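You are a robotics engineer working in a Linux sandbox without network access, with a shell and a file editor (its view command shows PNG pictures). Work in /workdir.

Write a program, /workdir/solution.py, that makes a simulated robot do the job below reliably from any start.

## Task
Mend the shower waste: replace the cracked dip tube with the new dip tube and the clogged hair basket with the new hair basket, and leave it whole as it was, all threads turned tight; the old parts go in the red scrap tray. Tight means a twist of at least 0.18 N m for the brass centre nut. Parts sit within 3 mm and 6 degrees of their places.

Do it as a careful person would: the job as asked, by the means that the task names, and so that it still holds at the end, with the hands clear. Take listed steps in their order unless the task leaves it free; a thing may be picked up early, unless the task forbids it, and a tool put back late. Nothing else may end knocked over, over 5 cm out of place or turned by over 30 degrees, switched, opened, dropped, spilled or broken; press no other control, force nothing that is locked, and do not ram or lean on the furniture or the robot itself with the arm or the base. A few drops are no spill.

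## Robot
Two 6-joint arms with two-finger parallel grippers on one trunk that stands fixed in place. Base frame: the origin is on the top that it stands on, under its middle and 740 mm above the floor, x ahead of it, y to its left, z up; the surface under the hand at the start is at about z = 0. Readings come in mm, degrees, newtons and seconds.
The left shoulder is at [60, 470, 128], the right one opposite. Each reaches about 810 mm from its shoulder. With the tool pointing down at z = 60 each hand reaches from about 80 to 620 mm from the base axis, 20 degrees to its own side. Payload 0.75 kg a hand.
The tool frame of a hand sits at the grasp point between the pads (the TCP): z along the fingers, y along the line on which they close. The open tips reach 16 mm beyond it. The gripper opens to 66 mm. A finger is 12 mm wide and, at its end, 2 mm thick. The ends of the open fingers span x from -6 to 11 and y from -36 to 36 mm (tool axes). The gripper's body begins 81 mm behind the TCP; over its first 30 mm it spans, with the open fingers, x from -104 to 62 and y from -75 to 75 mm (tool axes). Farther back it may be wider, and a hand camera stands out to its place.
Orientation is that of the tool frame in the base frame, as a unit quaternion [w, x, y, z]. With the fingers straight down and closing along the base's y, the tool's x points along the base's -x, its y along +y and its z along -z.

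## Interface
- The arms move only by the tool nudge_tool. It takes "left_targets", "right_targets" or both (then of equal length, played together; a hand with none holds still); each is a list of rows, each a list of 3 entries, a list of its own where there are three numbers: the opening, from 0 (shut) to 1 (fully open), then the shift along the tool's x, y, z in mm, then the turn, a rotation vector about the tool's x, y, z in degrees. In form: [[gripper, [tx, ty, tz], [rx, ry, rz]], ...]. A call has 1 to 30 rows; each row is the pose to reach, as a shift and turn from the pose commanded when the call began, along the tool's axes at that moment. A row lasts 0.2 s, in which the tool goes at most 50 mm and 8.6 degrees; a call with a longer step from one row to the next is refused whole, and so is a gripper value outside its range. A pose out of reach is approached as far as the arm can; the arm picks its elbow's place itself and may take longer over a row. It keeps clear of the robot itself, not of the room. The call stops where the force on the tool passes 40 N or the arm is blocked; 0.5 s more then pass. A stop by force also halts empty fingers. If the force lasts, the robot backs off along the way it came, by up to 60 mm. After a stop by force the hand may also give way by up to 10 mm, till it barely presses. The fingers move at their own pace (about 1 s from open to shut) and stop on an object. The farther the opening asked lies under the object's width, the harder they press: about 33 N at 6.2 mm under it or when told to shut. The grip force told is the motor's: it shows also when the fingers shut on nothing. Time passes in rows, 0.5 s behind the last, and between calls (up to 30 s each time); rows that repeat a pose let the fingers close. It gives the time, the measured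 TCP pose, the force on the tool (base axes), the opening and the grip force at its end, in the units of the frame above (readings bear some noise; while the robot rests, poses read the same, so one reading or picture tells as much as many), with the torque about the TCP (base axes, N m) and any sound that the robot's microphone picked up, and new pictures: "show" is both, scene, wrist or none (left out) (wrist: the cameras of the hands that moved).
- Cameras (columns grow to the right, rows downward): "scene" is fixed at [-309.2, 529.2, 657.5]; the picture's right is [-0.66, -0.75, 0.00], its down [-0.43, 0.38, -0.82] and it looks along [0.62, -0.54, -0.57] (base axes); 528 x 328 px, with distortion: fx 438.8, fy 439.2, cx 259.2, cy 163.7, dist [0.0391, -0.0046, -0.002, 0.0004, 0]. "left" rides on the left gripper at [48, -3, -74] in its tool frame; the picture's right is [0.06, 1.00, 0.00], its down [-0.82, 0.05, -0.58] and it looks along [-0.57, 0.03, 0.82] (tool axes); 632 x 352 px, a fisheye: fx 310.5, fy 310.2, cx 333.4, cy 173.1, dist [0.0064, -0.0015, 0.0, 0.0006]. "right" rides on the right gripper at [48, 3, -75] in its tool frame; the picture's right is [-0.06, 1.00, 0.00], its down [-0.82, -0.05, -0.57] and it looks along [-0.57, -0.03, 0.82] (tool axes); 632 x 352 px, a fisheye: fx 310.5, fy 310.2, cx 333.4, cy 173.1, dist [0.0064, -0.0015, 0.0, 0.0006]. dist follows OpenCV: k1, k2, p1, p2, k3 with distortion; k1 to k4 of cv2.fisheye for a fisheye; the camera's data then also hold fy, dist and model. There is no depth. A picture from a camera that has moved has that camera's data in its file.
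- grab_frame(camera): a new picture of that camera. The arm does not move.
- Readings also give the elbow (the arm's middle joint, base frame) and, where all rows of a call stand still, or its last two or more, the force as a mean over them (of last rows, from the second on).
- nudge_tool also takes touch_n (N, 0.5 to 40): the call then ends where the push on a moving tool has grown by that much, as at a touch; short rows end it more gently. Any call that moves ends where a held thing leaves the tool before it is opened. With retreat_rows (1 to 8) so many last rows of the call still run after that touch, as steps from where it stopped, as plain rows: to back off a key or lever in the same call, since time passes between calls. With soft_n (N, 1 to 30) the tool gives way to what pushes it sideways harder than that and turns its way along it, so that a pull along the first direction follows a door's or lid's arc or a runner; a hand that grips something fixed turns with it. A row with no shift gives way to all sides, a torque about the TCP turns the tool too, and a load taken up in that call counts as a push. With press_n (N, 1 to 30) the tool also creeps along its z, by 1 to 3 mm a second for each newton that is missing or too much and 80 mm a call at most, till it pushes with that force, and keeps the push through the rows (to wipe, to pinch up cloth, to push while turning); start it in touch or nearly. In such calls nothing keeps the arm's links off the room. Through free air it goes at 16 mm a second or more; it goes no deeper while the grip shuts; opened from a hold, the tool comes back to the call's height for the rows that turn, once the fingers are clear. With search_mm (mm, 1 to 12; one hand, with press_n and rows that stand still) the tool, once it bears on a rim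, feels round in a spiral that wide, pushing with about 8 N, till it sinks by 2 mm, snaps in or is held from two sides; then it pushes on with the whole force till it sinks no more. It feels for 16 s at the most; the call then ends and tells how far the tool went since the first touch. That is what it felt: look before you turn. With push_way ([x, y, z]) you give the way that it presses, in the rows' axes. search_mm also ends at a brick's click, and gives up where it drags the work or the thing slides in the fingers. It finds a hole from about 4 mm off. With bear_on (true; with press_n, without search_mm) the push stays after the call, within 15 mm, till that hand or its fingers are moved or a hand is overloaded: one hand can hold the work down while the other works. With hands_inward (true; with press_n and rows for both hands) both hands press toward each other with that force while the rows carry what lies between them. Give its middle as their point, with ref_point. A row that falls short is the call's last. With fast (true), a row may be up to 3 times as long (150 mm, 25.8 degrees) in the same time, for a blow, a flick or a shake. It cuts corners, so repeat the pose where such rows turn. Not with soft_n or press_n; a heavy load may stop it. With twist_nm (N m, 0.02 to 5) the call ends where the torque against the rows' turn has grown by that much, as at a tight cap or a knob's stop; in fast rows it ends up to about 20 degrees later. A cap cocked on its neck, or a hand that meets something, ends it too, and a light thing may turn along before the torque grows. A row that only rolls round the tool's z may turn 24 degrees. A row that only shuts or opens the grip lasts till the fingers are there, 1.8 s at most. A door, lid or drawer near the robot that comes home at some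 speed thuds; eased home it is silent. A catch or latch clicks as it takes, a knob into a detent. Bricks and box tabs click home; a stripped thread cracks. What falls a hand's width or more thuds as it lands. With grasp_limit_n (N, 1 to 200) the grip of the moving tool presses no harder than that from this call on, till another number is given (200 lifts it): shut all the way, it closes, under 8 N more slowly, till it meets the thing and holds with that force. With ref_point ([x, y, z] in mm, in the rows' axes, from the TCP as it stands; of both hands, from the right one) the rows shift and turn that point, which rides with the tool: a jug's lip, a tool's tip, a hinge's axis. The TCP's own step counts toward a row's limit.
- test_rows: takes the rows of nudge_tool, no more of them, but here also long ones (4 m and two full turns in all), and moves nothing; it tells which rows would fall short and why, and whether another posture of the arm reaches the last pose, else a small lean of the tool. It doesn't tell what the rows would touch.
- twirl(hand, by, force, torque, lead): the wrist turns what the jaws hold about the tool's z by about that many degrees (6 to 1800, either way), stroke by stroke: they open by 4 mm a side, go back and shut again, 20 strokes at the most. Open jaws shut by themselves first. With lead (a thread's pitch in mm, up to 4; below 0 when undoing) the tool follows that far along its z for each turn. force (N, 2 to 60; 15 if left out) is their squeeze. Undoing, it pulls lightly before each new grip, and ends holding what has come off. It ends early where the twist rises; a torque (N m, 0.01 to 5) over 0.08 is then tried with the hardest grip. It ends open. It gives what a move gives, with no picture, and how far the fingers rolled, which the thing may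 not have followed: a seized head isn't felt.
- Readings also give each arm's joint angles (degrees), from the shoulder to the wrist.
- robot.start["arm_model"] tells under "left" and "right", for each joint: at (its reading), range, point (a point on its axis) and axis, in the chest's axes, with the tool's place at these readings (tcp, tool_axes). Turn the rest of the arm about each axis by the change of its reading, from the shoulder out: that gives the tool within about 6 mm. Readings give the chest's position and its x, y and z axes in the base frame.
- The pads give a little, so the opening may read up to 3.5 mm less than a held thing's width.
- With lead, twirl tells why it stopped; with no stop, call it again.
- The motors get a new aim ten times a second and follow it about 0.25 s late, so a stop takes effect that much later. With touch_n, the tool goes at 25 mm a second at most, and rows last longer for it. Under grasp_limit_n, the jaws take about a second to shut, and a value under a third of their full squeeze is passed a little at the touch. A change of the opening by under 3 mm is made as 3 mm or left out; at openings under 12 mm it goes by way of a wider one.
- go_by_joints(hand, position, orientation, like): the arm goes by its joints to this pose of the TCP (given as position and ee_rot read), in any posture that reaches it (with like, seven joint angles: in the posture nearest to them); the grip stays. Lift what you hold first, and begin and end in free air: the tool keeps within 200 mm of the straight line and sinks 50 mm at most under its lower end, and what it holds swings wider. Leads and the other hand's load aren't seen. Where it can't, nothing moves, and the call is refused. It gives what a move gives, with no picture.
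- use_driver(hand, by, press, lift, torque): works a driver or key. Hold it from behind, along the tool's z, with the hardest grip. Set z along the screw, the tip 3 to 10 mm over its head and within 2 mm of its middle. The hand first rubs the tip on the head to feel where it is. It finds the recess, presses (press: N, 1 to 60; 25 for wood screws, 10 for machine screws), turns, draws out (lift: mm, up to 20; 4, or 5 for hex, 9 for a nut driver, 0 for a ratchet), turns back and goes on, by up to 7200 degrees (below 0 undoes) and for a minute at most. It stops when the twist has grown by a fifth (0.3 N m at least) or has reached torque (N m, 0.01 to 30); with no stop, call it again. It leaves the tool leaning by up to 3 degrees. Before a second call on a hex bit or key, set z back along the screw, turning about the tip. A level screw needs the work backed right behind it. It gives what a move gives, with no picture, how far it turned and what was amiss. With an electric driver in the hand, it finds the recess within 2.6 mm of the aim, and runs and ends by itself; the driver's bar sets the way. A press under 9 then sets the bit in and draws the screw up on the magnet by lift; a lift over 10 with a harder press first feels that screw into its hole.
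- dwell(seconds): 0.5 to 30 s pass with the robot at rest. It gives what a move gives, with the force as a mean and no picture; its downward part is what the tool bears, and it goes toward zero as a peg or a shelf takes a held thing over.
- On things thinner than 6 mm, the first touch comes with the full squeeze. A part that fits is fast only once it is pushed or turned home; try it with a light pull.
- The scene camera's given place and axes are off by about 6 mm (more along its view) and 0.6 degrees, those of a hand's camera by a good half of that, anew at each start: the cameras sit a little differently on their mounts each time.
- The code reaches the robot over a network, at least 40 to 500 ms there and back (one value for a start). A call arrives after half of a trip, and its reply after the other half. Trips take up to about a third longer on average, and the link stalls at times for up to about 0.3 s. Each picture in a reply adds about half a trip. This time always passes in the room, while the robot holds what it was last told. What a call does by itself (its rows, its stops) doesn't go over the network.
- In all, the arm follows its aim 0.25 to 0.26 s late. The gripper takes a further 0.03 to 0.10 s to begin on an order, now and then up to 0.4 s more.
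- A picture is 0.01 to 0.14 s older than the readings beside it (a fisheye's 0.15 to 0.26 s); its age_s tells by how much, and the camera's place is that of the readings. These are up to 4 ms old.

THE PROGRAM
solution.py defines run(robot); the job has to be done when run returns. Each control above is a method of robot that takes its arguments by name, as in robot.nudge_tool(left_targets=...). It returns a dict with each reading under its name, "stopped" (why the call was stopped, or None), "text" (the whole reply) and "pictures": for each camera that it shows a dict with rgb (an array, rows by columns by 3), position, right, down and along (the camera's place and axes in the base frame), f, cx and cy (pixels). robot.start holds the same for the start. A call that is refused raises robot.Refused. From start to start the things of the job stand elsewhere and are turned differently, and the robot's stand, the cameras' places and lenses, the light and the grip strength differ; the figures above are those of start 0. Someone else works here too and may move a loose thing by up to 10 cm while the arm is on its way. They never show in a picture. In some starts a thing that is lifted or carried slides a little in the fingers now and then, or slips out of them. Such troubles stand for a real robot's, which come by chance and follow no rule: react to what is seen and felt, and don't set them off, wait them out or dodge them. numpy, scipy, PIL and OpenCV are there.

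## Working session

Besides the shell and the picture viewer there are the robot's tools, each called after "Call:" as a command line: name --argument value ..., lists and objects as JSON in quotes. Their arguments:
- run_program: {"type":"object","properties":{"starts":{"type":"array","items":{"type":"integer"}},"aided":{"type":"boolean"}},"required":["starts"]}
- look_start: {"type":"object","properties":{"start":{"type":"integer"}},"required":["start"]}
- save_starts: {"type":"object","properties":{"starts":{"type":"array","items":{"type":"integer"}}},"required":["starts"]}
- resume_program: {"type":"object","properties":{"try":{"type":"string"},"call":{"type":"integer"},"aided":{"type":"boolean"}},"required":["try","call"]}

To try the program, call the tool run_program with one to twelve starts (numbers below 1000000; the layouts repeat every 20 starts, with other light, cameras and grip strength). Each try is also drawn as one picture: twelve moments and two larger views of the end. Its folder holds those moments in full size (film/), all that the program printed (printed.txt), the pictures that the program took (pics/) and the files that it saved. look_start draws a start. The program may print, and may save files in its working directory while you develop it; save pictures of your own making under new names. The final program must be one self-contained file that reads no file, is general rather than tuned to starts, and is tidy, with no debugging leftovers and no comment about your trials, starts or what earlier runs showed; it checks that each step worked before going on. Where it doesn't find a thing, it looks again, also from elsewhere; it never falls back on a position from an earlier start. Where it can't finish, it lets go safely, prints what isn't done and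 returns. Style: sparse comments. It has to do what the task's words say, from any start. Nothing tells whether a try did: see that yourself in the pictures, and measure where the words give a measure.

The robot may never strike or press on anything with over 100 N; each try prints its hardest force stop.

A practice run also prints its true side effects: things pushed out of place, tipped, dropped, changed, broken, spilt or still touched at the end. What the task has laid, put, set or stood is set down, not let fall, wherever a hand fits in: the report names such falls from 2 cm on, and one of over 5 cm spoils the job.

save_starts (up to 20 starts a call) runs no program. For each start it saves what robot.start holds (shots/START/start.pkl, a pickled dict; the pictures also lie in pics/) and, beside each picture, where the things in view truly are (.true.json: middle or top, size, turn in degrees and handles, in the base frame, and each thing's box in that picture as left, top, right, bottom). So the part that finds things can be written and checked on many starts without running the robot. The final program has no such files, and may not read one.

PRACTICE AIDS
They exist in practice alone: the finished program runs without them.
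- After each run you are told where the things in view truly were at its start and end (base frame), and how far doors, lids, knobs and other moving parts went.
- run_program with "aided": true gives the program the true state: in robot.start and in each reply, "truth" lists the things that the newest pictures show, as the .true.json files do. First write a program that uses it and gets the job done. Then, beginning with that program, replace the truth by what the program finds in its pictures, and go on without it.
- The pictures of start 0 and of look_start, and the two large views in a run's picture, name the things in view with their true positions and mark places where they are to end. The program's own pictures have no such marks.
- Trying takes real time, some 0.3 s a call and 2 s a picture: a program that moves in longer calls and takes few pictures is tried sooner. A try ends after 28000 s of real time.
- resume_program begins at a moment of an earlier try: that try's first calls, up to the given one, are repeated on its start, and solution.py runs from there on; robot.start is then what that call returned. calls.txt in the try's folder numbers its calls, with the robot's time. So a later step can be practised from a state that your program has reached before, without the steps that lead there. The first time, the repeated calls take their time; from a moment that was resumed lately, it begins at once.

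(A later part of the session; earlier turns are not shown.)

```bash
cd /workdir; sed -n 1,420p src/d_job.py
```

```text
class Thing:
    """Something round to look for."""

    def __init__(self, name, shape, tint=None):
        self.name, self.shape, self.tint, self.pose = name, shape, tint, None

    def middle(self):
        return self.pose.at(self.shape.height / 2)

    def top(self):
        return np.r_[self.middle()[:2], self.shape.extent(self.pose)[1]]

    def seen_in(self, view, prior, spread, depth=5.0, lean=3.0, others=(), least=0.4):
        pose = view.fit(self.shape.all_round() if prior.tipped else self.shape, prior, spread, depth, lean, others)
        return pose if view.merit(self.shape, pose, self.tint) > least and angle(pose.axis, prior.axis) < 12 + lean else None


class Part(Thing):
    """Heights of its foot in the waste: seat when home, entry when it first meets it.
    The fingers shut to width; their tips come to tips[0] above its foot, or to tips[1] from the foot's side."""

    def __init__(self, name, shape, seat, entry, tips, width, tint=None, steepest=57):
        super().__init__(name, shape, tint)
        self.seat, self.entry, self.tips, self.width, self.steepest = seat, entry, tips, width, steepest
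        self.opening, self.snags, self.fallen = min(66, width + 20), [], False

    def grasp(self, pose, yaw, tilt):
        """The tool's pose for a grip; yaw and tilt are taken in the part's own axes."""
        axes = swing(UP, pose.axis) @ down(yaw, tilt)
        sin, cos = np.sin(np.radians(tilt)), np.cos(np.radians(tilt))
        height = self.tips[int(cos < 0)] + np.copysign(6.1 * sin, cos) + 5.6 * cos
        return pose.at(height) - axes @ [0.3 if self.width < 30 else 2.5, 0, 11], axes

    @lru_cache(maxsize=None)
    def lean(self, tilt):
        """The least lean at which the part can be set down from a grip of this tilt."""
        for lean in sorted(range(-175, 180, 5), key=abs):
            pose = leaning(0, lean)
            position, axes = self.grasp(pose, 0, tilt)
            if upheld(position - self.shape.extent(pose)[0] * UP, axes, self.steepest):
                return lean
        return 180


SURVEY = [(250, 110, 0), (140, 130, 0), (170, 280, 0), (70, 290, -85)]
HOME = np.array([150.0, 320.0, 220.0])
TIP = np.array([3.4, 0.0, 16.6])
CLEAR = 118.0  # height above everything on the table
STROKE, LOOSE = 200.0, 84.0  # degrees of one turn of the wrist; the nut's height at the thread's start
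AJAR = 0.58
FEEL = [np.zeros(3)] * 3 + [r * heading(a) for r in (1.2, 2.2) for a in (0, 180, 90, 270)]


class Job:
    def __init__(self, robot):
        self.arms = self.left, self.right = Arm(robot, 'left'), Arm(robot, 'right')
        self.cover = Part('cover', COVER, 67, 74.5, [34, 44], 22.6)
        self.nut = Part('nut', NUT, 76, 89, [2.5, 12], 25.5, (0.05, 0.52))
        self.old_basket = Part('clogged basket', OLD_BASKET, 45, 89, [23.5, 28], 47.5, (0.08, 0.29), 32)
        self.old_tube = Part('cracked tube', TUBE, 18, 40.5, [38.5, 20], 47.5, (0.03, 0.33), 32)
        self.new_tube = Part('new tube', TUBE, 18, 40.5, [38.5, 20], 47.5, (0.0, 0.04))
        self.new_basket = Part('new basket', BASKET, 45, 89, [22, 28], 47, (-0.3, -0.1))
        self.waste = Thing('waste', SHUT)
        self.stack = [self.old_tube, self.old_basket, self.nut, self.cover]
        self.parts = self.stack + [self.new_tube, self.new_basket]
        self.tray = self.room = self.worker = self.helper = None
        self.surveys, self.filled = 0, None

    def restack(self, stack):
        self.stack, self.waste.shape = stack, BODY
        for part in stack:
            self.waste.shape = self.waste.shape.carrying(part.shape, part.seat, part is self.cover)

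    def unstack(self, part):
        self.restack([other for other in self.stack if other is not part])

    # ---- getting about and looking

    def travel(self, arm, position, axes, grip=None):
        """Goes to a pose by way of a safe height; False if it is out of reach."""
        height = CLEAR + (norm(arm.hold.foot) - 12 if arm.load else 22)
        legs = [(position, axes, grip)]
        if norm((position - arm.position)[:2]) > 30 or angle(arm.axes[:, 0], axes[:, 0]) > 30:
            if position[2] < height - 8:
                legs.insert(0, (np.r_[position[:2], height], axes, grip))
            if arm.position[2] < height - 8:
                legs.insert(0, (np.r_[arm.position[:2], height], arm.axes, None))
        for leg in legs:
            if arm.move(*leg)['stopped']:
                return False
        if norm(arm.position - position) > 12:
            arm.move(position, axes)
        return norm(arm.position - position) < 15

    def withdraw(self, arm):
        if norm(arm.position - HOME * [1, arm.side, 1]) > 30:
            self.travel(arm, HOME * [1, arm.side, 1], down(-40 * arm.side), 1.0)

    def use(self, arm):
        self.withdraw(self.left if arm is self.right else self.right)
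        return arm

    def peek(self, arm, point, yaw, gap=45.0):
        """A picture with the point between the open fingers, gap ahead of them."""
        tilt = arm.slant(point + gap * UP - 20 * heading(arm.toward(point)))
        axes = down(arm.toward(point), tilt) if tilt > 12 else turn(-tilt * heading(arm.toward(point) + 90)) @ down(yaw)
        self.travel(arm, point + axes @ [gap / 3, 0, -gap], axes, 1.0)
        return arm.look()

    def examine(self, arm, part, middle):
        """Measures from three sides how a part lies; None if it is not there."""
        shape, others = part.shape.all_round(), [(self.waste.shape, self.waste.pose)]
        gap = max(55 + shape.radius / 2, 135 - middle[2] if self.waste.pose.offset(middle)[0] < 160 else 0)
        views = [self.peek(arm, middle, arm.toward(middle) + swivel, gap) for swivel in (-55, 55, 0)]
        rated = []
        for guess in [guess for view in views for guess in view.guesses(shape, part.tint, middle, 22, 25, 30, others)[:3]]:
            for pose in (guess, Pose(guess.at(17), -guess.axis)) if part is self.nut else (guess,):
                fits = [view.fit(shape, pose, 4, 5, 8, others) for view in views]
                merits = [view.merit(shape, fit, part.tint) for view, fit in zip(views, fits)]
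                rated.append((np.mean(merits), fits[np.argmax(merits)]))
        merit, pose = max(rated, key=lambda entry: entry[0], default=(0, None))
        print('examined', round(merit, 2), pose and (pose.at(shape.height / 2), round(angle(pose.axis, UP)))); tr(arm, TRUE[part.name])
        return pose if merit > 0.42 else None

    def search(self, arm, thing):
        """Looks for a thing from high up, at several places round where it last was."""
        last, others = np.r_[thing.pose.foot[:2], 50], [(BODY, self.waste.pose)]
        way = arm.toward(last)
        for shift in [0 * UP] + [r * heading(way + a) for r, angles in ((90, (180, 90, -90)), (180, (135, -135, 45, -45))) for a in angles]:
            point = last + shift
            point[0] = np.clip(point[0], 150 - abs(point[1]) / 1.2, 400)
            view = self.peek(arm, point, way, 180)
            pose = thing.seen_in(view, Pose(point - 48 * UP), 170, 8, 4, least=0.5)
            if pose and thing is self.waste:
                return Pose(pose.foot)
            if thing is not self.waste:
                shape = thing.shape.all_round()
                guesses = [pose] if pose else view.guesses(shape, thing.tint, point, 150, 45, 36, others)[:1]
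                for guess in guesses:
                    pose = view.merit(shape, guess, thing.tint) > 0.3 and self.examine(arm, thing, guess.at(shape.height / 2))
                    if pose:
                        return pose
        raise Trouble(f'the {thing.name} was not found')

    def find(self, arm, thing, yaw):
        """Brings the hand over a thing and measures where it is."""
        for _ in range(4):
            view, last = self.peek(arm, thing.top(), yaw), thing.pose
            flat = thing in (self.waste, self.nut, self.cover)
            pose = thing.seen_in(view, last if last.tipped else Pose(last.foot), 25, 3, 0.5 if flat else 3)
            thing.pose = pose or self.search(arm, thing)
            if pose and norm(pose.foot - last.foot) < 18:
                return view
        raise Trouble(f'the {thing.name} was not seen clearly')

    def seated(self, view, part, height):
        """The part's height in the waste, if it stands there upright at about this height."""
        waste = self.waste.pose
        pose = part.seen_in(view, waste.raised(height), 4, 8, 4, [(BODY, waste)], 0.3)
        if pose and waste.offset(pose.at(part.shape.height))[0] < 2.5 and angle(pose.axis, waste.axis) < 5:
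            return waste.offset(pose.foot)[1]
        return None

    def locate(self, arm, part):
        """Finds out where a part went that got away. On the waste's axis, the nut or the cover may be fast."""
        self.unstack(part)
        self.release(arm)
        part.pose, part.fallen = self.search(arm, part), True
        if part in (self.nut, self.cover) and not part.pose.tipped and self.waste.pose.offset(part.pose.foot)[0] < 4:
            self.restack(self.stack + [part])

    def survey(self):
        shots, shift = [], min(40, 25 * self.surveys) * heading(150 * self.surveys)
        self.surveys += 1
        for arm in self.arms:
            for x, y, yaw in SURVEY:
                arm.move(shift + [x, y * arm.side, 250], down(yaw * arm.side))
                shots.append((arm, arm.look(), arm.joints))
        fits = [view.fit(SHUT, Pose([260, -20, 0]), 170, 15, 4) for _, view, _ in shots[0:2] + shots[4:6]]
        waste = max(fits, key=lambda p: p.score * min(1, p.seen / 0.7))
        if waste.score < 0.35:
            raise Retry('the waste was not found')
        for arm in self.arms:
            way = arm.toward(waste.foot)
            for swivel, least in ((0, 0), (-0.8 * way, 0), (0, 25)):
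                tilt = max(least, arm.slant(waste.at(165) - 50 * heading(way)))
                axes = down(way, tilt) @ turn([0, 0, -swivel])
                arm.move(waste.at(100) + axes @ [35, 0, -75], axes)
                shots.append((arm, arm.look(), arm.joints))
            self.withdraw(arm)
        sightings = []
        for arm, view, joints in shots:
            pose, (position, axes, _) = view.fit(SHUT, waste, 28, 15, 4), arm.kinematics(joints)
            if pose.score > 0.4 and pose.seen > 0.55:
                sightings.append((arm, joints, (pose.at(90) - position) @ axes, pose.axis @ axes))
        print('survey', round(waste.score, 2), [sum(s[0] is arm for s in sightings) for arm in self.arms])
        if min(sum(arm is seer for seer, *_ in sightings) for arm in self.arms) < 3:
            raise Retry('the waste was not seen clearly')
        self.waste.pose = calibrate(self.arms, sightings)
        for arm, view, joints in shots:
            position, axes, _ = arm.kinematics(joints + arm.offsets)
            view.eye, view.axes = position + axes @ arm.eye, axes @ arm.gaze
        views = [view for _, view, _ in shots]
        self.tray = find_tray(views[4:8])
        if not self.tray:
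            raise Retry('the red tray was not found')
        for part in (self.new_tube, self.new_basket):
            poses = [part.seen_in(view, Pose([280, 230, 5]), 170, least=0.5) for view in views[:3]]
            part.pose = max(filter(None, poses), key=lambda p: p.score * p.seen, default=Pose([280, 230, 5]))
        self.worker, self.helper = sorted(self.arms, key=lambda arm: norm(self.waste.pose.foot - arm.shoulder))
        views = []
        for arm in (self.helper, self.worker):
            for x in (-20, 100):
                arm.move([x, 235 * arm.side, 250], down(0))
                views.append(arm.look())
        self.room = find_room(views)

    # ---- handling

    def clearance(self, part, position, axes, others=()):
        """How far the hand keeps from all but this part while its fingers open and shut."""
        points = position + np.vstack([hand_points(width) for width in (part.opening, part.width + 6)]) @ axes.T
        things = [self.waste] + [other for other in self.parts if other is not part and other not in self.stack]
        wall = (abs((points - self.tray[0]) @ turn(self.tray[1] * UP))[:, :2] - [118, 98]).max(1)
        return min([shape.gap(pose, points) for shape, pose in [*others, *((thing.shape, thing.pose) for thing in things)]]
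                   + [np.maximum(abs(wall) - 6, points[:, 2] - 28).min()])

    def choose_grip(self, arm, part, yaw, tilt, others):
        """The yaw and tilt nearest to these that keep the hand clear and bring a tipped part most nearly upright."""
        floor, options = np.clip(part.shape.extent(part.pose)[0], 0, 5), []
        for way in (bearing(part.pose.axis) if part.pose.tipped else yaw) + np.arange(0, 360, 15):
            for slope in range(tilt - 180, tilt + 180, 5):
                position, axes = part.grasp(part.pose, way, slope)
                swivel = angle(axes[:, 1], heading(yaw + 90))
                if swivel < 110 and upheld(position, axes, max(tilt + 1, part.steepest)):
                    points = position + hand_points(part.width + 4) @ axes.T
                    if part.shape.gap(part.pose, points) > 0.5 and points[:, 2].min() > floor:
                        cost = abs(slope - tilt) / 6 + angle(axes[:, 2], -UP) / 8 + abs(part.lean(slope)) / 6 + swivel / 100
                        options.append((cost - 2 * min(5, self.clearance(part, position, axes, others)), way, slope))
        for cost, way, slope in sorted(options):
            if arm.manages(*part.grasp(part.pose, way, slope)):
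                print('grip cost %.1f way %.0f slope %d lean %d tool %.0f' % (cost, way - yaw, slope, part.lean(slope), angle(part.grasp(part.pose, way, slope)[1][:, 2], -UP)))
                return way, slope
        raise Retry(f'the {part.name} lies where it cannot be gripped')

    def take(self, arm, part, yaw, tilt=0):
        """Shuts the fingers on a part that was just seen."""
        for _ in range(3):
            position, axes = part.grasp(part.pose, yaw, tilt)
            above = position + max(22, part.top()[2] - position[2] + 28) * UP
            if not self.travel(arm, above, axes, part.opening / 66):
                break
            arm.settle(above, axes, 1.5, 4, 2)
            if not arm.lower(position, axes):
                part.snags += [Pose(arm.position + arm.axes @ (TIP + [0, side * arm.width / 2, 0])) for side in (1, -1)]
                break
            arm.settle(position, axes, 1.0, 1.0, 3)
            pose = part.seen_in(arm.look(), part.pose, 6, 2, 1.5, least=0.3)
            if pose is None:
                break
            part.pose = Pose(pose.foot, part.pose.axis)
            miss = part.grasp(part.pose, yaw, tilt)[0] - arm.position
            if norm(miss[:2]) < 2.5 and abs(miss[2]) < 2:
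                arm.keep(part.pose)
                arm.hold.foot[1] = 0
                arm.rest(0.0)
                if abs(arm.width - part.width) < 4:
                    arm.load, arm.lean, part.snags = part, part.lean(tilt), []
                    return
                break
        self.release(arm)
        raise Retry(f'the {part.name} could not be gripped')

    def pick_up(self, arm, part, yaw, tilt=0):
        """Lifts a loose part however it lies; False if the grip had to be a crooked one."""
        stand = self.find(arm, part, yaw).fit(STAND, Pose(part.pose.foot * [1, 1, 0]), 80, 1, 0.5)
        others = [(SNAG, snag) for snag in part.snags] + [(STAND, stand)] * (stand.score > 0.42)
        tilt = max(tilt, arm.slant(part.pose.foot * [1, 1, 0] + (CLEAR + 40) * UP))
        way, slope = self.choose_grip(arm, part, yaw, tilt, others)
        self.take(arm, part, way, slope)
        arm.move(arm.position + 20 * UP)
        arm.move(arm.position + 30 * UP)
        return -10 <= slope - tilt <= 15

    def fetch(self, arm, part, yaw, tilt=0):
        """Gets a loose part upright into the fingers; a tipped one is first stood up on the table."""
        for _ in range(4):
            if self.pick_up(arm, part, yaw, tilt):
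                return
            self.park(arm, yaw)
            part.pose = self.examine(arm, part, part.middle()) or self.search(arm, part)
        raise Trouble(f'the {part.name} could not be stood up')

    def release(self, arm):
        arm.load, arm.lean = None, 0
        arm.move(force=0 * UP)
        arm.rest(arm.grip or min(1.0, (arm.width + 14) / 66))
        arm.move(arm.position - 35 * arm.axes[:, 2])

    def check_load(self, arm):
        """Measures how the part lies in the fingers."""
        view = arm.look()
        pose = arm.load.seen_in(view, arm.held(), 5, 4, 3, least=0.3) or arm.load.seen_in(view, arm.held(), 15, 15, 15, least=0.35)
        if pose:
            arm.keep(pose)
        return view

    def see_waste(self, arm):
        """Measures the held part and the waste under it in one picture."""
        pose = self.waste.seen_in(self.check_load(arm), self.waste.pose, 10, 2, 0.5, [(arm.load.shape, arm.held())])
        self.waste.pose = Pose((pose or self.waste.pose).foot)
        return pose

    def lift_out(self, arm, part):
        """Draws the held part out of the waste; False if what lies under it comes along."""
        position, axes = arm.position, arm.axes
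        arm.settle(position + 12 * UP, axes, 3, 2.5, 3)
        under, pose = (self.old_tube, self.waste.pose.raised(18)) if part is self.old_basket else (self.waste, self.waste.pose)
        seen = under.seen_in(self.check_load(arm), pose.raised(4), 8, 10, 4, [(part.shape, arm.held())])
        print('lift', arm.position - position, seen and seen.foot - pose.foot)
        if arm.position[2] < position[2] + 7 or seen and seen.foot[2] > pose.foot[2] + 5:
            arm.move(position, axes, force=-2 * UP)
            return False
        self.unstack(part)
        for height in range(25, int(part.entry - part.seat) + 30, 20):
            arm.move(position + height * UP, axes)
        return True

    def set_down(self, arm, spot, yaw):
        """Lays the held part there; False if it meets something on the way down."""
        if not self.travel(arm, *arm.placing(spot + 60 * UP, yaw)):
            return False
        self.check_load(arm)
        if not arm.lower(*arm.placing(spot + 7 * UP, yaw)):
            arm.move(*arm.placing(spot + 80 * UP, yaw))
            return False
        arm.move(*arm.placing(spot, yaw), force=-3 * UP)
        pose = arm.held()
        arm.load.pose = pose if arm.lean else Pose(np.r_[pose.foot[:2], spot[2]])
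        self.release(arm)
        return True

    def park(self, arm, yaw):
        """Stands the held part on the bare table between the arm's foot and the post."""
        def distance(point):
            return np.linalg.norm(CELLS - point[:2], axis=2)

        part, room = arm.load, np.minimum(self.room, distance(self.waste.pose.foot) - BODY.radius)
        for other in self.parts:
            if other is not part and other not in self.stack:
                room = np.minimum(room, distance(other.middle()) - other.shape.radius)
        cost = distance(np.array([70, 200 * arm.side])) + 10 * np.maximum(0, max(part.shape.radius + 20, 45) - room)
        cost[(distance(0 * UP) < 150) | (abs(distance(arm.shoulder) - 350) > 125) | (room < part.shape.radius + 5)] = np.inf
        while np.isfinite(cost.min()):
            spot = np.r_[CELLS.reshape(-1, 2)[cost.argmin()], 0]
            ways = [way for way in yaw + np.array([0, 40, -40, 80, -80])
                    if self.clearance(part, *arm.placing(spot, way)) > 5 and arm.manages(*arm.placing(spot, way))]
            print('spot', spot, room.flat[cost.argmin()], np.array(ways) - yaw)
            if ways and self.set_down(arm, spot, ways[0]):
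                return
            cost[distance(spot) < (60 if ways else 25)] = np.inf
        raise Trouble(f'there is no room for the {part.name}')

    def waste_is_there(self, arm, yaw):
        """A wide part hides the waste from above, so it is then seen from the side."""
        part, waste = arm.load, self.waste.pose
        if part.shape.radius < 30:
            return self.travel(arm, *arm.placing(waste.at(CLEAR - 8), yaw)) and self.see_waste(arm)
        way = arm.toward(waste.foot)
        self.travel(arm, *arm.placing(waste.at(CLEAR) - 165 * heading(way), way + 95 * arm.side))
        view = self.check_load(arm)
        view.hide(part.shape, arm.held())
        pose = self.waste.seen_in(view, waste, 14, 3, 0.5, least=0.22)
        print('sight', pose and (pose.foot - waste.foot, round(pose.score, 2), round(pose.seen, 2)))
        return pose and norm(pose.foot - waste.foot) < 12 and self.travel(arm, *arm.placing(waste.at(CLEAR - 8), yaw))

    def insert(self, arm, part, yaw):
        """Sets the held part into the waste; where it lands on the rim, it is lifted and tried again."""
        if self.waste_is_there(arm, yaw) and arm.lower(*arm.placing(self.waste.pose.at(max(part.entry + 14, 68)), yaw)):
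            for shift in FEEL:
                for first in (True, False):
                    self.see_waste(arm)
                    waste = self.waste.pose
                    if first or norm((arm.held().foot - waste.foot - shift)[:2]) > 0.9:
                        arm.settle(*arm.placing(waste.at(part.entry + 4) + shift, yaw), 0.6, 1.5, 4)
                if waste.offset(arm.held().foot)[1] > part.entry + 10:
                    break
                arm.move(*arm.placing(waste.at(max(part.entry - 7, part.seat)) + shift, yaw))
                print('peck', shift, '%.1f' % waste.offset(arm.held().foot)[1], arm.reply[arm.name + '_force'])
                if waste.offset(arm.held().foot)[1] < part.entry - 2.8:
                    return
                arm.move(*arm.placing(waste.at(part.entry + 7) + shift, yaw))
        self.park(arm, yaw)
        self.find(arm, self.waste, yaw)
        raise Retry(f'the {part.name} did not go in')

    def press_home(self, arm, height, yaw, forces):
        waste = self.waste.pose
        for step in np.arange(waste.offset(arm.held().foot)[1] - 15, height + 4, -15):
            arm.move(*arm.placing(waste.at(step), yaw))
        for force in forces:
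            arm.move(*arm.placing(waste.at(height), yaw), force=-force * UP)
            print('press', force, '%.1f' % waste.offset(arm.held().foot)[1])
            if waste.offset(arm.held().foot)[1] < height + 1.5:
                break

    def leave_seated(self, arm, part, yaw, within):
        self.release(arm)
        self.restack(self.stack + [part])
        part.pose = self.waste.pose.raised(part.seat)
        height = self.seated(self.find(arm, self.waste, yaw), part, part.seat)
        print(part.name, 'seated', height); tr(arm, 'new', 'cover', 'nut', 'body')
        if height is None or height > part.seat + within:
            raise Lost(arm, part)

    # ---- the cover

    def hold_down(self, arm):
```

```bash
cd /workdir; sed -n 420,720p src/d_job.py
```

```text
    def hold_down(self, arm):
        """Sets the shut fingertips, coming in low, on the ledge between the cover and the flange's edge."""
        way = arm.toward(self.waste.pose.foot)
        inward, axes, radius = heading(way), down(way, 55) @ turn([0, 0, -90 * arm.side]), 58.5
        spot = self.waste.pose.at(100) - radius * inward
        arm.move(spot - 130 * inward + 106 * UP, down(way + 90 * arm.side), grip=1.0)
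        arm.move(spot - 50 * axes[:, 2], axes)
        pose = self.waste.seen_in(arm.look(), self.waste.pose, 14, 6, 1.5, least=0.3)
        arm.rest(0.0)
        for _ in range(4 if pose else 0):
            spot = pose.at(75.5) - radius * inward - axes @ TIP
            arm.settle(spot + 7 * UP, axes, 0.8, 2.5, 4)
            arm.move(spot, axes, force=-2 * UP)
            pose = self.waste.seen_in(arm.look(), pose, 6, 3, 1.5, least=0.3) or pose
            beside, height = pose.offset(arm.position + arm.axes @ TIP)
            print('ledge %.1f %.1f' % (beside, height))
            if 58.3 < beside < 61.2 and abs(height - 75) < 2.5:
                return arm.position, axes
            radius += np.clip(59.7 - beside, -2, 2) * 0.7
            arm.move(spot + 8 * UP - 3 * inward, axes)
        raise Retry('the waste could not be held down')

    def let_up(self, arm):
        way = arm.toward(self.waste.pose.foot)
        arm.move(arm.position + 8 * UP - 45 * arm.axes[:, 2])
        arm.move(self.waste.pose.at(206) - 190 * heading(way), down(way + 90 * arm.side), grip=1.0)
        self.withdraw(arm)

    def cover_yaw(self):
        """The fingers close in line with the helper's, so that the waste cannot tip toward them."""
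        return self.helper.toward(self.waste.pose.foot) + 70 * self.helper.side

    def pull_cover(self, arm, helper, yaw):
        part, ledge = self.cover, self.hold_down(helper)
        push = 0.25 * heading(helper.toward(self.waste.pose.foot)) - UP
        self.find(arm, self.waste, yaw)
        part.pose = self.waste.pose.raised(part.seat)
        self.take(arm, part, yaw)
        position, axes = arm.position, arm.axes
        for force in range(6, 36, 4):
            if force != 10:
                helper.move(*ledge, force=max(10, force - 4) * push)
            popped = 'pop' in arm.move(position, axes, force=force * UP)['text']
            print('pull', force, arm.position - position, helper.position - ledge[0])
            if popped or arm.position[2] > position[2] + 9:
                arm.move(position + 32 * UP, axes)
                break
            if helper.read(arm.reply) and helper.position[2] < ledge[0][2] - 5:
                break
        helper.read(arm.reply)
        if arm.position[2] < position[2] + 25 or norm(helper.position - ledge[0]) > 6:
            arm.move(position, axes, force=-2 * UP)
            self.release(arm)
            raise Retry('the cover did not come off')
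        self.unstack(part)

    def open_cover(self):
        arm, yaw = self.use(self.worker), self.cover_yaw()
        if self.cover in self.stack:
            self.find(arm, self.waste, yaw)
            arm.move(arm.position + 30 * UP - 30 * heading(arm.toward(arm.position)))
            try:
                self.pull_cover(arm, self.helper, yaw)
            finally:
                self.let_up(self.helper)
        else:
            self.fetch(arm, self.cover, yaw)
        self.park(arm, yaw)

    def close_cover(self):
        arm, part, yaw = self.use(self.worker), self.cover, self.cover_yaw()
        self.find(arm, self.waste, yaw)
        if part in self.stack:
            part.pose = self.waste.pose.raised(part.seat + 1)
            self.take(arm, part, yaw)
            self.unstack(part)
        else:
            self.fetch(arm, part, yaw)
            self.insert(arm, part, yaw)
        for force in range(4, 36, 5):
            heard = arm.move(*arm.placing(self.waste.pose.at(part.seat), yaw), force=-force * UP)['text']
            print('push', force, '%.1f' % self.waste.pose.offset(arm.held().foot)[1], arm.reply[arm.name + '_force'])
            if 'snap' in heard or arm.reply['stopped']:
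                break
        self.leave_seated(arm, part, yaw, 1.5 if 'snap' in heard else 0.7)

    # ---- the nut

    def nut_yaw(self):
        return 0.35 * self.worker.toward(self.waste.pose.foot)

    def centre_on_nut(self, arm, height, yaw):
        """Measures the nut between the open fingers and corrects their place; gives its height, if it is seen."""
        view = arm.look()
        self.waste.pose = Pose((self.waste.seen_in(view, self.waste.pose, 6, 2, 0.5) or self.waste.pose).foot)
        seen = self.seated(view, self.nut, height)
        position, axes = self.nut.grasp(self.waste.pose.raised(max(self.nut.seat + 0.5, seen or height)), yaw, 0)
        if norm(arm.position - position) > 1.5:
            arm.settle(position, axes, 1.0, 1.0, 4)
        return seen

    def grip_nut(self, arm, height, yaw, press):
        """Turns the open fingers to yaw, shuts them on the nut and bears down, so that the waste stays put."""
        arm.move(force=0 * UP)
        arm.roll(bearing(-arm.axes[:, 0]) - yaw, AJAR)
        seen = self.centre_on_nut(arm, height, yaw)
        arm.rest(0.0)
        arm.move(force=-press * UP)
        return seen

    def undo_nut(self):
        arm, part, yaw = self.use(self.worker), self.nut, self.nut_yaw()
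        if part not in self.stack:
            self.fetch(arm, part, yaw)
            return self.park(arm, yaw)
        start = yaw - STROKE / 2
        height = self.seated(self.find(arm, self.waste, yaw), part, part.seat + 3) or part.seat
        self.travel(arm, *part.grasp(self.waste.pose.raised(height + 20), start, 0), AJAR)
        self.centre_on_nut(arm, height, start)
        self.grip_nut(arm, height, start, 12)
        arm.roll(-45, step=5)
        arm.move(force=0 * UP)
        arm.roll(45 - STROKE)
        for _ in range(9):
            arm.roll(STROKE, AJAR)
            height = min(LOOSE, height + 2)
            height = self.centre_on_nut(arm, height, start) or height
            print('%.1f' % height, end=' ')
            arm.roll(-STROKE, 0.0)
            for _ in range(2):
                arm.roll(STROKE, AJAR)
                arm.roll(-STROKE, 0.0)
            if height > LOOSE - 1.2:
                arm.load = part
                arm.keep(self.waste.pose.raised(LOOSE))
                if self.lift_out(arm, part):
                    return self.park(arm, yaw)
                print('nut still on')
                arm.load = None
                arm.move(force=0 * UP)
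        self.release(arm)
        raise Retry('the nut did not come off')

    def run_nut_down(self, arm, start):
        """Turns the nut until it meets its seat; gives the twist that the wrist reads while the nut runs free."""
        height, drags = LOOSE, []
        for stroke in range(20):
            height = self.grip_nut(arm, height - 0.6, start, 6) or height - 0.7
            near = height < self.nut.seat + 1.3
            print('%.1f' % height, end=' ')
            if stroke > 5 and height > LOOSE - 1.5:
                break
            if not arm.roll(STROKE, step=7 if near else 20, twist_nm=0.1 if near else 0.2)['stopped']:
                drags.append(arm.twist())
            elif near:
                return np.median(drags)
        self.release(arm)
        raise Retry('the nut did not run down')

    def do_up_nut(self):
        arm, part, yaw = self.use(self.worker), self.nut, self.nut_yaw()
        if part in self.stack:
            self.undo_nut()
        self.fetch(arm, part, yaw)
        self.insert(arm, part, yaw)
        self.press_home(arm, LOOSE, yaw, (3,))
        arm.load = None
        self.restack(self.stack + [part])
        if angle(arm.axes[:, 2], -UP) > 3:
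            arm.rest(AJAR)
            arm.move(*part.grasp(self.waste.pose.raised(LOOSE), yaw, 0))
        drag = self.run_nut_down(arm, yaw + STROKE / 2)
        for enough in (0.33, 0.3, 0.27, 0.24, 0.22):
            self.grip_nut(arm, part.seat, yaw + 20, 6)
            twists = [0]
            while len(twists) < 15 and min(twists[-2:]) < 0.33:
                arm.roll(3)
                twists.append(arm.twist() - drag)
            print('twists', np.round(np.array(twists) * 100).astype(int))
            if np.convolve(twists, [0.5, 0.5]).max() >= enough:
                return self.release(arm)
        self.release(arm)
        raise Trouble('the nut did not get tight')

    # ---- the tube and the basket

    def tray_place(self, part):
        """Where a part lies along and across the tray, or None if it does not lie in it."""
        place = ((part.middle() - self.tray[0]) @ turn(self.tray[1] * UP))[:2]
        return place if (abs(place) < [105, 85]).all() and part.shape.extent(part.pose)[0] < 12 else None

    def lay_in_tray(self, arm, part):
        places = np.array([(along, across) for across in (0, 35, -35) for along in (-50, 50)])
        if self.filled is not None:
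            places = sorted(places, key=lambda place: -min(95, norm(place - self.filled)))
        for attempt in range(8):
            place = np.r_[places[attempt // 2], 0]
            spot = self.tray[0] + turn(self.tray[1] * UP) @ place
            yaw = arm.toward(spot)
            aside = 2.4 * part.shape.radius * (-1) ** attempt * heading(yaw - 90)
            self.travel(arm, *arm.placing(spot + (CLEAR + 12 * attempt) * UP + aside - 40 * heading(yaw), yaw))
            view = self.check_load(arm)
            view.hide(part.shape, arm.held())
            tray = find_tray([view], self.tray)
            print('tray', self.tray, tray)
            if tray:
                self.tray, seen = tray, tray[0] + turn(tray[1] * UP) @ place
                if norm(seen - spot) < 25 and self.set_down(arm, seen, yaw):
                    return
        raise Trouble('no place was found in the tray')

    def scrap(self, part):
        arm = self.use(self.right)
        if part in self.stack:
            yaw = arm.toward(self.waste.pose.foot)
            self.find(arm, self.waste, yaw)
            part.pose = self.waste.pose.raised(part.seat)
            self.take(arm, part, yaw, arm.slant(self.waste.pose.at(CLEAR + 40)))
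            if not self.lift_out(arm, part):
                self.release(arm)
                part.tips[0] += 1
                raise Retry(f'the {part.name} is stuck')
        elif part.fallen or self.tray_place(part) is None:
            part.fallen = False
            self.pick_up(arm, part, arm.toward(part.pose.foot))
        if arm.load:
            self.lay_in_tray(arm, part)
        view = self.peek(arm, part.top(), arm.toward(part.pose.foot), 150)
        self.tray = find_tray([view], self.tray) or self.tray
        if not part.seen_in(view, part.pose, 15):
            part.pose = self.search(arm, part)
        if self.tray_place(part) is None:
            raise Retry(f'the {part.name} is not in the tray')
        self.filled = self.tray_place(part)

    def fit_spare(self, part):
        arm = self.use(self.left)
        self.fetch(arm, part, arm.toward(part.pose.foot), arm.slant(self.waste.pose.at(CLEAR + 40)))
        yaw = arm.toward(self.waste.pose.foot)
        self.insert(arm, part, yaw)
        self.press_home(arm, part.seat, yaw, (3, 8, 14))
        self.leave_seated(arm, part, yaw, 4)

    # ---- the whole job

    def steps(self):
        return [('find the parts', self.survey),
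                ('take off the cover', self.open_cover),
                ('undo the nut', self.undo_nut),
                ('scrap the clogged basket', lambda: self.scrap(self.old_basket)),
                ('scrap the cracked tube', lambda: self.scrap(self.old_tube)),
                ('fit the new tube', lambda: self.fit_spare(self.new_tube)),
                ('fit the new basket', lambda: self.fit_spare(self.new_basket)),
                ('tighten the nut', self.do_up_nut),
                ('put on the cover', self.close_cover)]

    def attempt(self, step):
        for _ in range(6):
            try:
                return step()
            except Retry as retry:
                reason = str(retry)
            except Lost as lost:
                arm, part = lost.args
                reason = f'the {part.name} got away'
                self.locate(arm, part)
            print(f'Again: {reason}.')
        raise Trouble(reason)

    def leave(self):
        for arm in sorted(self.arms, key=lambda arm: arm.load is not None):
            with suppress(Trouble, Lost):
                if arm.load:
                    self.park(arm, bearing(-arm.axes[:, 0]))
            with suppress(Lost):
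                if arm.load:
                    arm.lower(arm.position * [1, 1, 0], arm.axes)
            if not arm.grip:
                self.release(arm)
            self.withdraw(arm)


def run(robot):
    job = Job(robot)
    steps = job.steps()
    try:
        while steps:
            job.attempt(steps[0][1])
            steps.pop(0)
    except (Trouble, robot.Refused) as trouble:
        print(f'Stopped, as {trouble}. Not done: {", ".join(name for name, _ in steps)}.')
    job.leave()
```

```bash
cd /workdir; cat dev/log.py dev/slip.py dev/b.sh dev/mk.sh dev/show.py dev/ls.py; ls runs | tail -5; nproc
```

```text
import pickle as _pk, time as _tm
np.set_printoptions(precision=1, suppress=True, linewidth=200)
_LOG = []
_OUT = open('dev.txt', 'w'); _print = print
def print(*a, **k):
    _print(*a, **k, file=_OUT, flush=True)
    if a and str(a[0]).startswith(('Again', 'Stopped')): _print('t%.0f' % _LAST[0]['time_s'], *a)
_look = Arm.look
def _logged(self):
    v = _look(self)
    d = self.reply
    _LOG.append(dict(t=d['time_s'], hand=self.name, picture=d['pictures'][self.name], eye=v.eye, axes=v.axes, free=np.packbits(v.free), position=self.position, tool=self.axes, width=self.width, truth=d.get('truth'), fits=[]))
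    v.entry = _LOG[-1]
    return v
Arm.look = _logged
_fit = View.fit
def _fitted(self, shape, prior, *a, **k):
    p = _fit(self, shape, prior, *a, **k)
    if hasattr(self, 'entry'): self.entry['fits'].append((shape.edges, shape.solids, p.foot, p.axis, p.score, p.seen, prior.foot, self.eye, self.axes))
    return p
View.fit = _fitted
def dump():
    _pk.dump(_LOG, open('log.pkl', 'wb'))
def tr(arm, *names):
    for t in arm.reply.get('truth', []):
        if 'centre' in t and any(n in t['name'] for n in names): print('     T', t['name'], t['centre'], 'yaw', t['yaw'], 'tilt', t['tilt'], t['foot_top_z'])
def say(arm, tag=''):
    d = arm.reply
    x = [l for l in d['text'].split('\n') if not l.startswith(('time_s', 'left_', 'right_', 'chest', 'left joints', 'right joints', 'truth'))]
    print(f"{d['time_s']:.0f} {arm.name[0]} {tag}", arm.position, 'F', d[arm.name + '_force'], 'Tz', d[arm.name + '_wrist_torque'][2], 'w', arm.width, d['stopped'] or '', *x)
def save(job, name):
    def plain(x):
        if isinstance(x, Pose): return ('Pose', x.foot, x.axis)
        if isinstance(x, (Thing, Arm)): return ('ref', next(k for k, v in vars(job).items() if v is x))
        if isinstance(x, list): return [plain(y) for y in x]
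        return x
    st = {k: plain(getattr(job, k)) for k in ('stack', 'tray', 'room', 'worker', 'helper', 'filled')}
    for k, v in vars(job).items():
        if isinstance(v, Thing): st[k + '.pose'] = plain(v.pose)
    for k in ('left', 'right'):
        for a in ('offsets', 'eye', 'gaze', 'lead', 'grip', 'load', 'hold'): st[k + '.' + a] = plain(getattr(getattr(job, k), a))
    _pk.dump((st, job.left.robot.start['arm_model']), open(name, 'wb'))
    print('[%s call %d]' % (name, _CALLS[0]))
def load(robot, path):
    st, model = _pk.load(open(path, 'rb'))
    global camera_mount
    camera_mount = lambda *a: (None, None, 1)
    robot.start.setdefault('pictures', {}).update(left=None, right=None)
    robot.start['arm_model'] = model
    job = Job(robot)
    def rich(x):
        if isinstance(x, tuple) and isinstance(x[0], str): return Pose(*x[1:]) if x[0] == 'Pose' else getattr(job, x[1])
        return [rich(y) for y in x] if isinstance(x, list) else x
    for k, v in st.items():
        o, _, a = k.rpartition('.'); setattr(getattr(job, o) if o else job, a, rich(v))
    for a in job.arms: a.read(robot.start)
    job.restack(job.stack)
    return job
_CALLS = [-2]
_read = Arm.read
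_LAST = [None]
def _counted(self, reply):
    if reply is not _LAST[0] and reply['time_s'] > 0 and reply is not getattr(self, 'reply', None):
        _CALLS[0] = max(_CALLS[0], 0) + 1
        x = [l for l in reply['text'].split('\n') if not l.startswith(('time_s', 'left_', 'right_', 'chest', 'left joints', 'right joints', 'truth', 'stops so far')) and l.strip()]
        if x: print('  !', _CALLS[0], reply['time_s'], self.name, ' | '.join(x)[:200])
    _LAST[0] = reply
    return _read(self, reply)
Arm.read = _counted
def _trace(cls, name):
    f = getattr(cls, name)
    def g(self, *a, **k):
        tag = ' '.join(getattr(x, 'name', '') for x in a if hasattr(x, 'name'))
        print('%d t%.0f %s %s' % (_CALLS[0], _LAST[0]['time_s'], name, tag))
        return f(self, *a, **k)
    setattr(cls, name, g)
for _n in 'search examine pick_up locate take park insert hold_down open_cover undo_nut scrap fit_spare do_up_nut close_cover leave'.split():
    if hasattr(Job, _n): _trace(Job, _n)
_MOVES = []
_send = Arm.send
def _sent(self, aims, **k):
    q0 = self.joints
    r = _send(self, aims, **k)
    _MOVES.append((self.name, r['time_s'], q0, self.solve(*aims[-1], self.joints - self.offsets) + self.offsets, self.joints, self.position))
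    return r
Arm.send = _sent
_dump = dump
def dump():
    _dump(); _pk.dump(_MOVES, open('moves.pkl', 'wb'))

_RESUME = None
_steps = Job.steps
def _saving(self):
    def wrap(k, f):
        def g():
            if k and not (_RESUME and k == _RESUME[1]): save(self, 's%d.pkl' % k)
            try: return f()
            finally: dump()
        return g
    return [(n, wrap(k, f)) for k, (n, f) in enumerate(_steps(self))][_RESUME[1] if _RESUME else 0:_STOP]
Job.steps = _saving
_STOP = None
def resume(path, k):
    global _RESUME, Job
    _RESUME = path, k
    real = Job
    def fake(robot):
        global Job
        Job = real
        return load(robot, '/workdir/runs/%s/s%d.pkl' % (path, k))
    Job = fake

_leave = Job.leave
def _left(self):
    try: _leave(self)
    finally: dump()
Job.leave = _left
TRUE = {'cover': 'chrome waste cover', 'nut': 'brass centre nut', 'clogged basket': 'clogged hair basket', 'cracked tube': 'cracked dip tube', 'new tube': 'new dip tube', 'new basket': 'new hair basket'}

# forced slips
import random as _rnd
_SLIP = dict(n={}, due=None, rng=None, per=1, p=1.0, mean=5.0)
_take = Job.take
def _taken(self, arm, part, *a, **k):
    r = _take(self, arm, part, *a, **k)
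    arm_slip(arm, part)
    return r
def arm_slip(arm, part):
    if _SLIP['rng'] is None: _SLIP['rng'] = _rnd.Random(int(abs(arm.position[0]) * 1000))
    n = _SLIP['n'].get(part.name, 0)
    _SLIP['due'] = None
    if n < _SLIP['per'] and _SLIP['rng'].random() < _SLIP['p']:
        _SLIP.update(due=min(14, _SLIP['rng'].expovariate(1 / _SLIP['mean'])), z=arm.position[2] + (30 if part.name == 'cover' else 15), t=None)
Job.take = _taken
_lift_out = Job.lift_out
def _lifted(self, arm, part):
    if part is self.nut: arm_slip(arm, part)
    return _lift_out(self, arm, part)
Job.lift_out = _lifted
_send2 = Arm.send
def _slipping(self, aims, **k):
    S = _SLIP
    if self.load and S['due'] is not None:
        if S['t'] is None and self.position[2] > S['z']: S['t'] = self.reply['time_s']
        if S['t'] is not None:
            row = int((S['t'] + S['due'] - self.reply['time_s']) / 0.2)
            if row < len(aims) - 1 and self.load not in _JOB[0].stack:
                row = max(row, 0); S['due'] = None
                S['n'][self.load.name] = S['n'].get(self.load.name, 0) + 1
                aims = aims[:row + 4]
                p, a = aims[0]
                rows = [[0.0 if i < row else min(1, (self.load.width + 12) / 66), ((q - p) @ a).tolist(), turn_of(a.T @ b).tolist()] for i, (q, b) in enumerate(aims[1:])]
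                self.read(self.robot.nudge_tool(**{self.name + '_targets': (rows + rows[-1:] * 2)[:30]}))
                print('  SLIP', self.load.name, self.held().foot)
                self.move.__func__(self, self.position + 25 * UP) if False else None
                self.reply['stopped'] = 'slip'; self.forced = True
                return self.reply
    return _send2(self, aims, **k)
Arm.send = _slipping
_move = Arm.move
def _moved(self, *a, **k):
    load = self.load
    self.forced = False
    r = _move(self, *a, **k)
    if self.forced and self.load:
        self.load = None; load.pose = self.held()
        raise Lost(self, load)
    return r
Arm.move = _moved
_rest = Arm.rest
def _rested(self, *a, **k):
    if getattr(self, 'forced', False) and self.load: self.grip = min(1, (self.load.width + 12) / 66)
    return _rest(self, *a, **k)
Arm.rest = _rested
_JOB = [None]
_init = Job.__init__
def _inited(self, robot):
    _init(self, robot); _JOB[0] = self
Job.__init__ = _inited
def true_of(arm, part):
    return next((t for t in arm.reply.get('truth', []) if 'centre' in t and t['name'] == TRUE[part.name]), None)
#!/bin/bash
# dev build: dev/b.sh ["python line to append"]
cd /workdir; echo "$1" > /tmp/extra.py; dev/mk.sh src/d_job.py dev/log.py /tmp/extra.py
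#!/bin/bash
# usage: dev/mk.sh file...  -> solution.py from src parts a..c plus the given files
cd /workdir; cat src/a_head.py src/b_vision.py src/c_arm.py "$@" > solution.py; python3 -m py_compile solution.py
# usage: show.py rundir cols scale [indices|a:b] [-c]
exec(open('/workdir/dev/vis.py').read())
def entries(run): return pickle.load(open(run+'/log.pkl','rb'))
def view_of(e):
    v=View(e['picture'],e['eye'],e['axes']); v.free=np.unpackbits(e['free'])[:v.free.size].reshape(v.free.shape); return v
def drawn(e,sc=1,crop=False,fits=True):
    v=view_of(e); items=[]
    for f in e['fits'][-4:] if fits else []:
        v.eye,v.axes=f[7:9]; items.append((Shape(f[0],f[1]),Pose(f[2],f[3])))
    return overlay(v,items,sc=sc,crop=crop,mask=False)
if __name__=='__main__':
    L=entries(sys.argv[1]); a=[x for x in sys.argv[4:] if x[0]!='-' or x[1].isdigit()]; idx=[]
    for x in a: idx+= list(range(len(L)))[slice(*[int(y) if y else None for y in x.split(':')])] if ':' in x else [int(x)%len(L)]
    idx=idx or range(len(L))
    mont([drawn(L[i],float(sys.argv[3]),'-c' in sys.argv,'-n' not in sys.argv) for i in idx],int(sys.argv[2]),'/tmp/m.png',1,['%d %s t%.0f %s'%(i,L[i]['hand'][0],L[i]['t'],' '.join('%.2f/%.1f'%(f[4],f[5]) for f in L[i]['fits'][-4:])) for i in idx])
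# usage: ls.py run t0 t1 [names...] : looks and moves in a time window
import sys,pickle,numpy as np
np.set_printoptions(precision=1,suppress=True,linewidth=200)
r=sys.argv[1]; t0,t1=map(float,sys.argv[2:4]); names=sys.argv[4:]
L=pickle.load(open(r+'/log.pkl','rb')); M=pickle.load(open(r+'/moves.pkl','rb')); out=[]
for i,e in enumerate(L):
    if t0<=e['t']<=t1:
        s='look %d %s w%.1f '%(i,e['hand'][0],e['width'])+' | '.join('%s tilt%.1f %.2f/%.2f'%(f[2],np.degrees(np.arccos(f[3][2])),f[4],f[5]) for f in e['fits'][-3:])
        for t in e['truth'] or []:
            if 'centre' in t and any(n in t['name'] for n in names): s+='\n        T %s %s tilt %s z%s'%(t['name'],t['centre'],t['tilt'],t['foot_top_z'])
        out.append((e['t'],s))
for m in M:
    if t0<=m[1]<=t1: out.append((m[1],'  move %s %s'%(m[0][0],m[5])))
for t,s in sorted(out): print('%.0f'%t,s)
039_start24
039_start25
039_start27
039_start29
039_start30
2
```

```bash
cd /workdir; dev/b.sh; wc -l solution.py
```

```text
1492 solution.py
```

Call:
run_program --starts '[19,22,26,28]' --aided true

```text
start 19: the program ran to its end; ended at 778 s after 447 calls; force stops 0; side effects: none; picture: runs/040_start19/film.png
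truly, at the start (base frame, mm): shower waste body middle [268.0, 22.0, 45.0], turned -97.0 degrees; new dip tube middle [326.0, 303.0, 28.0], turned 13.0 degrees; new hair basket middle [319.0, 187.0, 19.0], turned -78.0 degrees; chrome waste cover middle [257.0, 23.0, 90.0], turned -97.0 degrees; cracked dip tube middle [257.0, 23.0, 42.0], turned -97.0 degrees; clogged hair basket middle [257.0, 23.0, 60.0], turned -97.0 degrees; red scrap tray top [260.0, -191.0, 4.0], turned -100.0 degrees; waste spares tray middle [325.0, 235.0, 19.0], turned -90.0 degrees; shower waste leaflet middle [573.0, -36.0, 133.0], turned -91.0 degrees; red scrap tray middle [260.0, -191.0, 14.0], turned -100.0 degrees
truly, at the end (base frame, mm): shower waste body middle [268.0, 21.0, 45.0], turned -96.0 degrees; new dip tube middle [258.0, 22.0, 42.0], turned -22.0 degrees; new hair basket middle [258.0, 22.0, 60.0], turned -143.0 degrees; chrome waste cover middle [258.0, 22.0, 90.0], turned -97.0 degrees; cracked dip tube middle [302.0, -189.0, 28.0], turned -116.0 degrees; clogged hair basket middle [208.0, -178.0, 19.0], turned -104.0 degrees; red scrap tray top [260.0, -191.0, 4.0], turned -100.0 degrees; red scrap tray middle [260.0, -191.0, 14.0], turned -100.0 degrees; waste spares tray middle [325.0, 235.0, 19.0], turned -90.0 degrees; tap grease tub middle [480.0, -560.0, 20.0], turned -110.0 degrees

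start 22: the program ran to its end; ended at 742 s after 413 calls; force stops 0; side effects: none; picture: runs/040_start22/film.png
truly, at the start (base frame, mm): shower waste body middle [354.0, -116.0, 45.0], turned -70.0 degrees; new dip tube middle [362.0, 187.0, 29.0], turned -21.0 degrees; new hair basket middle [250.0, 154.0, 19.0], turned -1.0 degrees; chrome waste cover middle [344.0, -120.0, 90.0], turned -70.0 degrees; clogged hair basket middle [344.0, -120.0, 60.0], turned -70.0 degrees; red scrap tray top [288.0, -349.0, 4.0], turned -87.0 degrees; waste spares tray middle [302.0, 144.0, 19.0], turned -88.0 degrees; red scrap tray middle [288.0, -349.0, 14.0], turned -87.0 degrees; shower waste leaflet middle [570.0, -100.0, 133.0], turned -90.0 degrees
truly, at the end (base frame, mm): shower waste body middle [355.0, -116.0, 45.0], turned -71.0 degrees; new dip tube middle [346.0, -120.0, 42.0], turned -43.0 degrees; new hair basket middle [346.0, -120.0, 60.0], turned -7.0 degrees; chrome waste cover middle [346.0, -119.0, 90.0], turned -70.0 degrees; cracked dip tube middle [355.0, -331.0, 28.0], turned -97.0 degrees; clogged hair basket middle [244.0, -341.0, 19.0], turned -89.0 degrees; red scrap tray top [288.0, -349.0, 4.0], turned -87.0 degrees; red scrap tray middle [288.0, -349.0, 14.0], turned -87.0 degrees; waste spares tray middle [302.0, 144.0, 19.0], turned -88.0 degrees; thread tape reel middle [462.0, 457.0, 23.0], turned -90.0 degrees; thread tape reel middle [460.0, 460.0, 8.0], turned -90.0 degrees

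start 26: the program ran to its end; ended at 816 s after 422 calls; force stops 0; side effects: none; picture: runs/040_start26/film.png
truly, at the start (base frame, mm): shower waste body middle [328.0, 40.0, 45.0], turned -62.0 degrees; new dip tube middle [370.0, 265.0, 30.0], turned -90.0 degrees; new hair basket middle [255.0, 245.0, 21.0], turned -90.0 degrees; chrome waste cover middle [319.0, 36.0, 90.0], turned -62.0 degrees; cracked dip tube middle [319.0, 36.0, 42.0], turned -62.0 degrees; red scrap tray top [252.0, -227.0, 4.0], turned -66.0 degrees; waste spares tray middle [325.0, 285.0, 19.0], turned -90.0 degrees; red scrap tray middle [252.0, -227.0, 14.0], turned -66.0 degrees; shower waste leaflet middle [587.0, 45.0, 133.0], turned -90.0 degrees; thread tape reel middle [462.0, 607.0, 23.0], turned -90.0 degrees; thread tape reel middle [460.0, 610.0, 8.0], turned -90.0 degrees
truly, at the end (base frame, mm): shower waste body middle [327.0, 41.0, 45.0], turned -60.0 degrees; new dip tube middle [318.0, 36.0, 42.0], turned -115.0 degrees; new hair basket middle [318.0, 36.0, 60.0], turned -102.0 degrees; chrome waste cover middle [318.0, 36.0, 90.0], turned -62.0 degrees; cracked dip tube middle [295.0, -189.0, 28.0], turned -76.0 degrees; clogged hair basket middle [203.0, -239.0, 19.0], turned -104.0 degrees; red scrap tray top [252.0, -227.0, 4.0], turned -66.0 degrees; red scrap tray middle [252.0, -227.0, 14.0], turned -66.0 degrees; waste spares tray middle [325.0, 285.0, 19.0], turned -90.0 degrees; tap grease tub middle [480.0, -510.0, 20.0], turned -110.0 degrees

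start 28: the program ran to its end; ended at 1000 s after 494 calls; force stops 0; side effects: none; picture: runs/040_start28/film.png
truly, at the start (base frame, mm): shower waste body middle [295.0, -52.0, 45.0], turned -59.0 degrees; new dip tube middle [256.0, 255.0, 28.0], turned 85.0 degrees; new hair basket middle [267.0, 127.0, 19.0], turned 37.0 degrees; chrome waste cover middle [286.0, -57.0, 90.0], turned -59.0 degrees; red scrap tray top [278.0, -327.0, 4.0], turned -68.0 degrees; waste spares tray middle [255.0, 191.0, 19.0], turned -82.0 degrees; red scrap tray middle [278.0, -327.0, 14.0], turned -68.0 degrees; shower waste leaflet middle [573.0, -72.0, 133.0], turned -88.0 degrees
truly, at the end (base frame, mm): shower waste body middle [297.0, -50.0, 45.0], turned -60.0 degrees; new dip tube middle [288.0, -55.0, 42.0], turned 97.0 degrees; new hair basket middle [288.0, -55.0, 60.0], turned 60.0 degrees; brass centre nut middle [289.0, -55.0, 82.0], turned -75.0 degrees; chrome waste cover middle [289.0, -55.0, 90.0], turned -59.0 degrees; cracked dip tube middle [330.0, -293.0, 28.0], turned -88.0 degrees; clogged hair basket middle [237.0, -337.0, 19.0], turned -85.0 degrees; red scrap tray top [278.0, -327.0, 4.0], turned -68.0 degrees; red scrap tray middle [278.0, -327.0, 14.0], turned -68.0 degrees; waste spares tray middle [255.0, 191.0, 19.0], turned -82.0 degrees; thread tape reel middle [462.0, 507.0, 23.0], turned -90.0 degrees; thread tape reel middle [460.0, 510.0, 8.0], turned -90.0 degrees
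t465 Again: the new tube got away.
t550 Again: the new tube did not go in.
```

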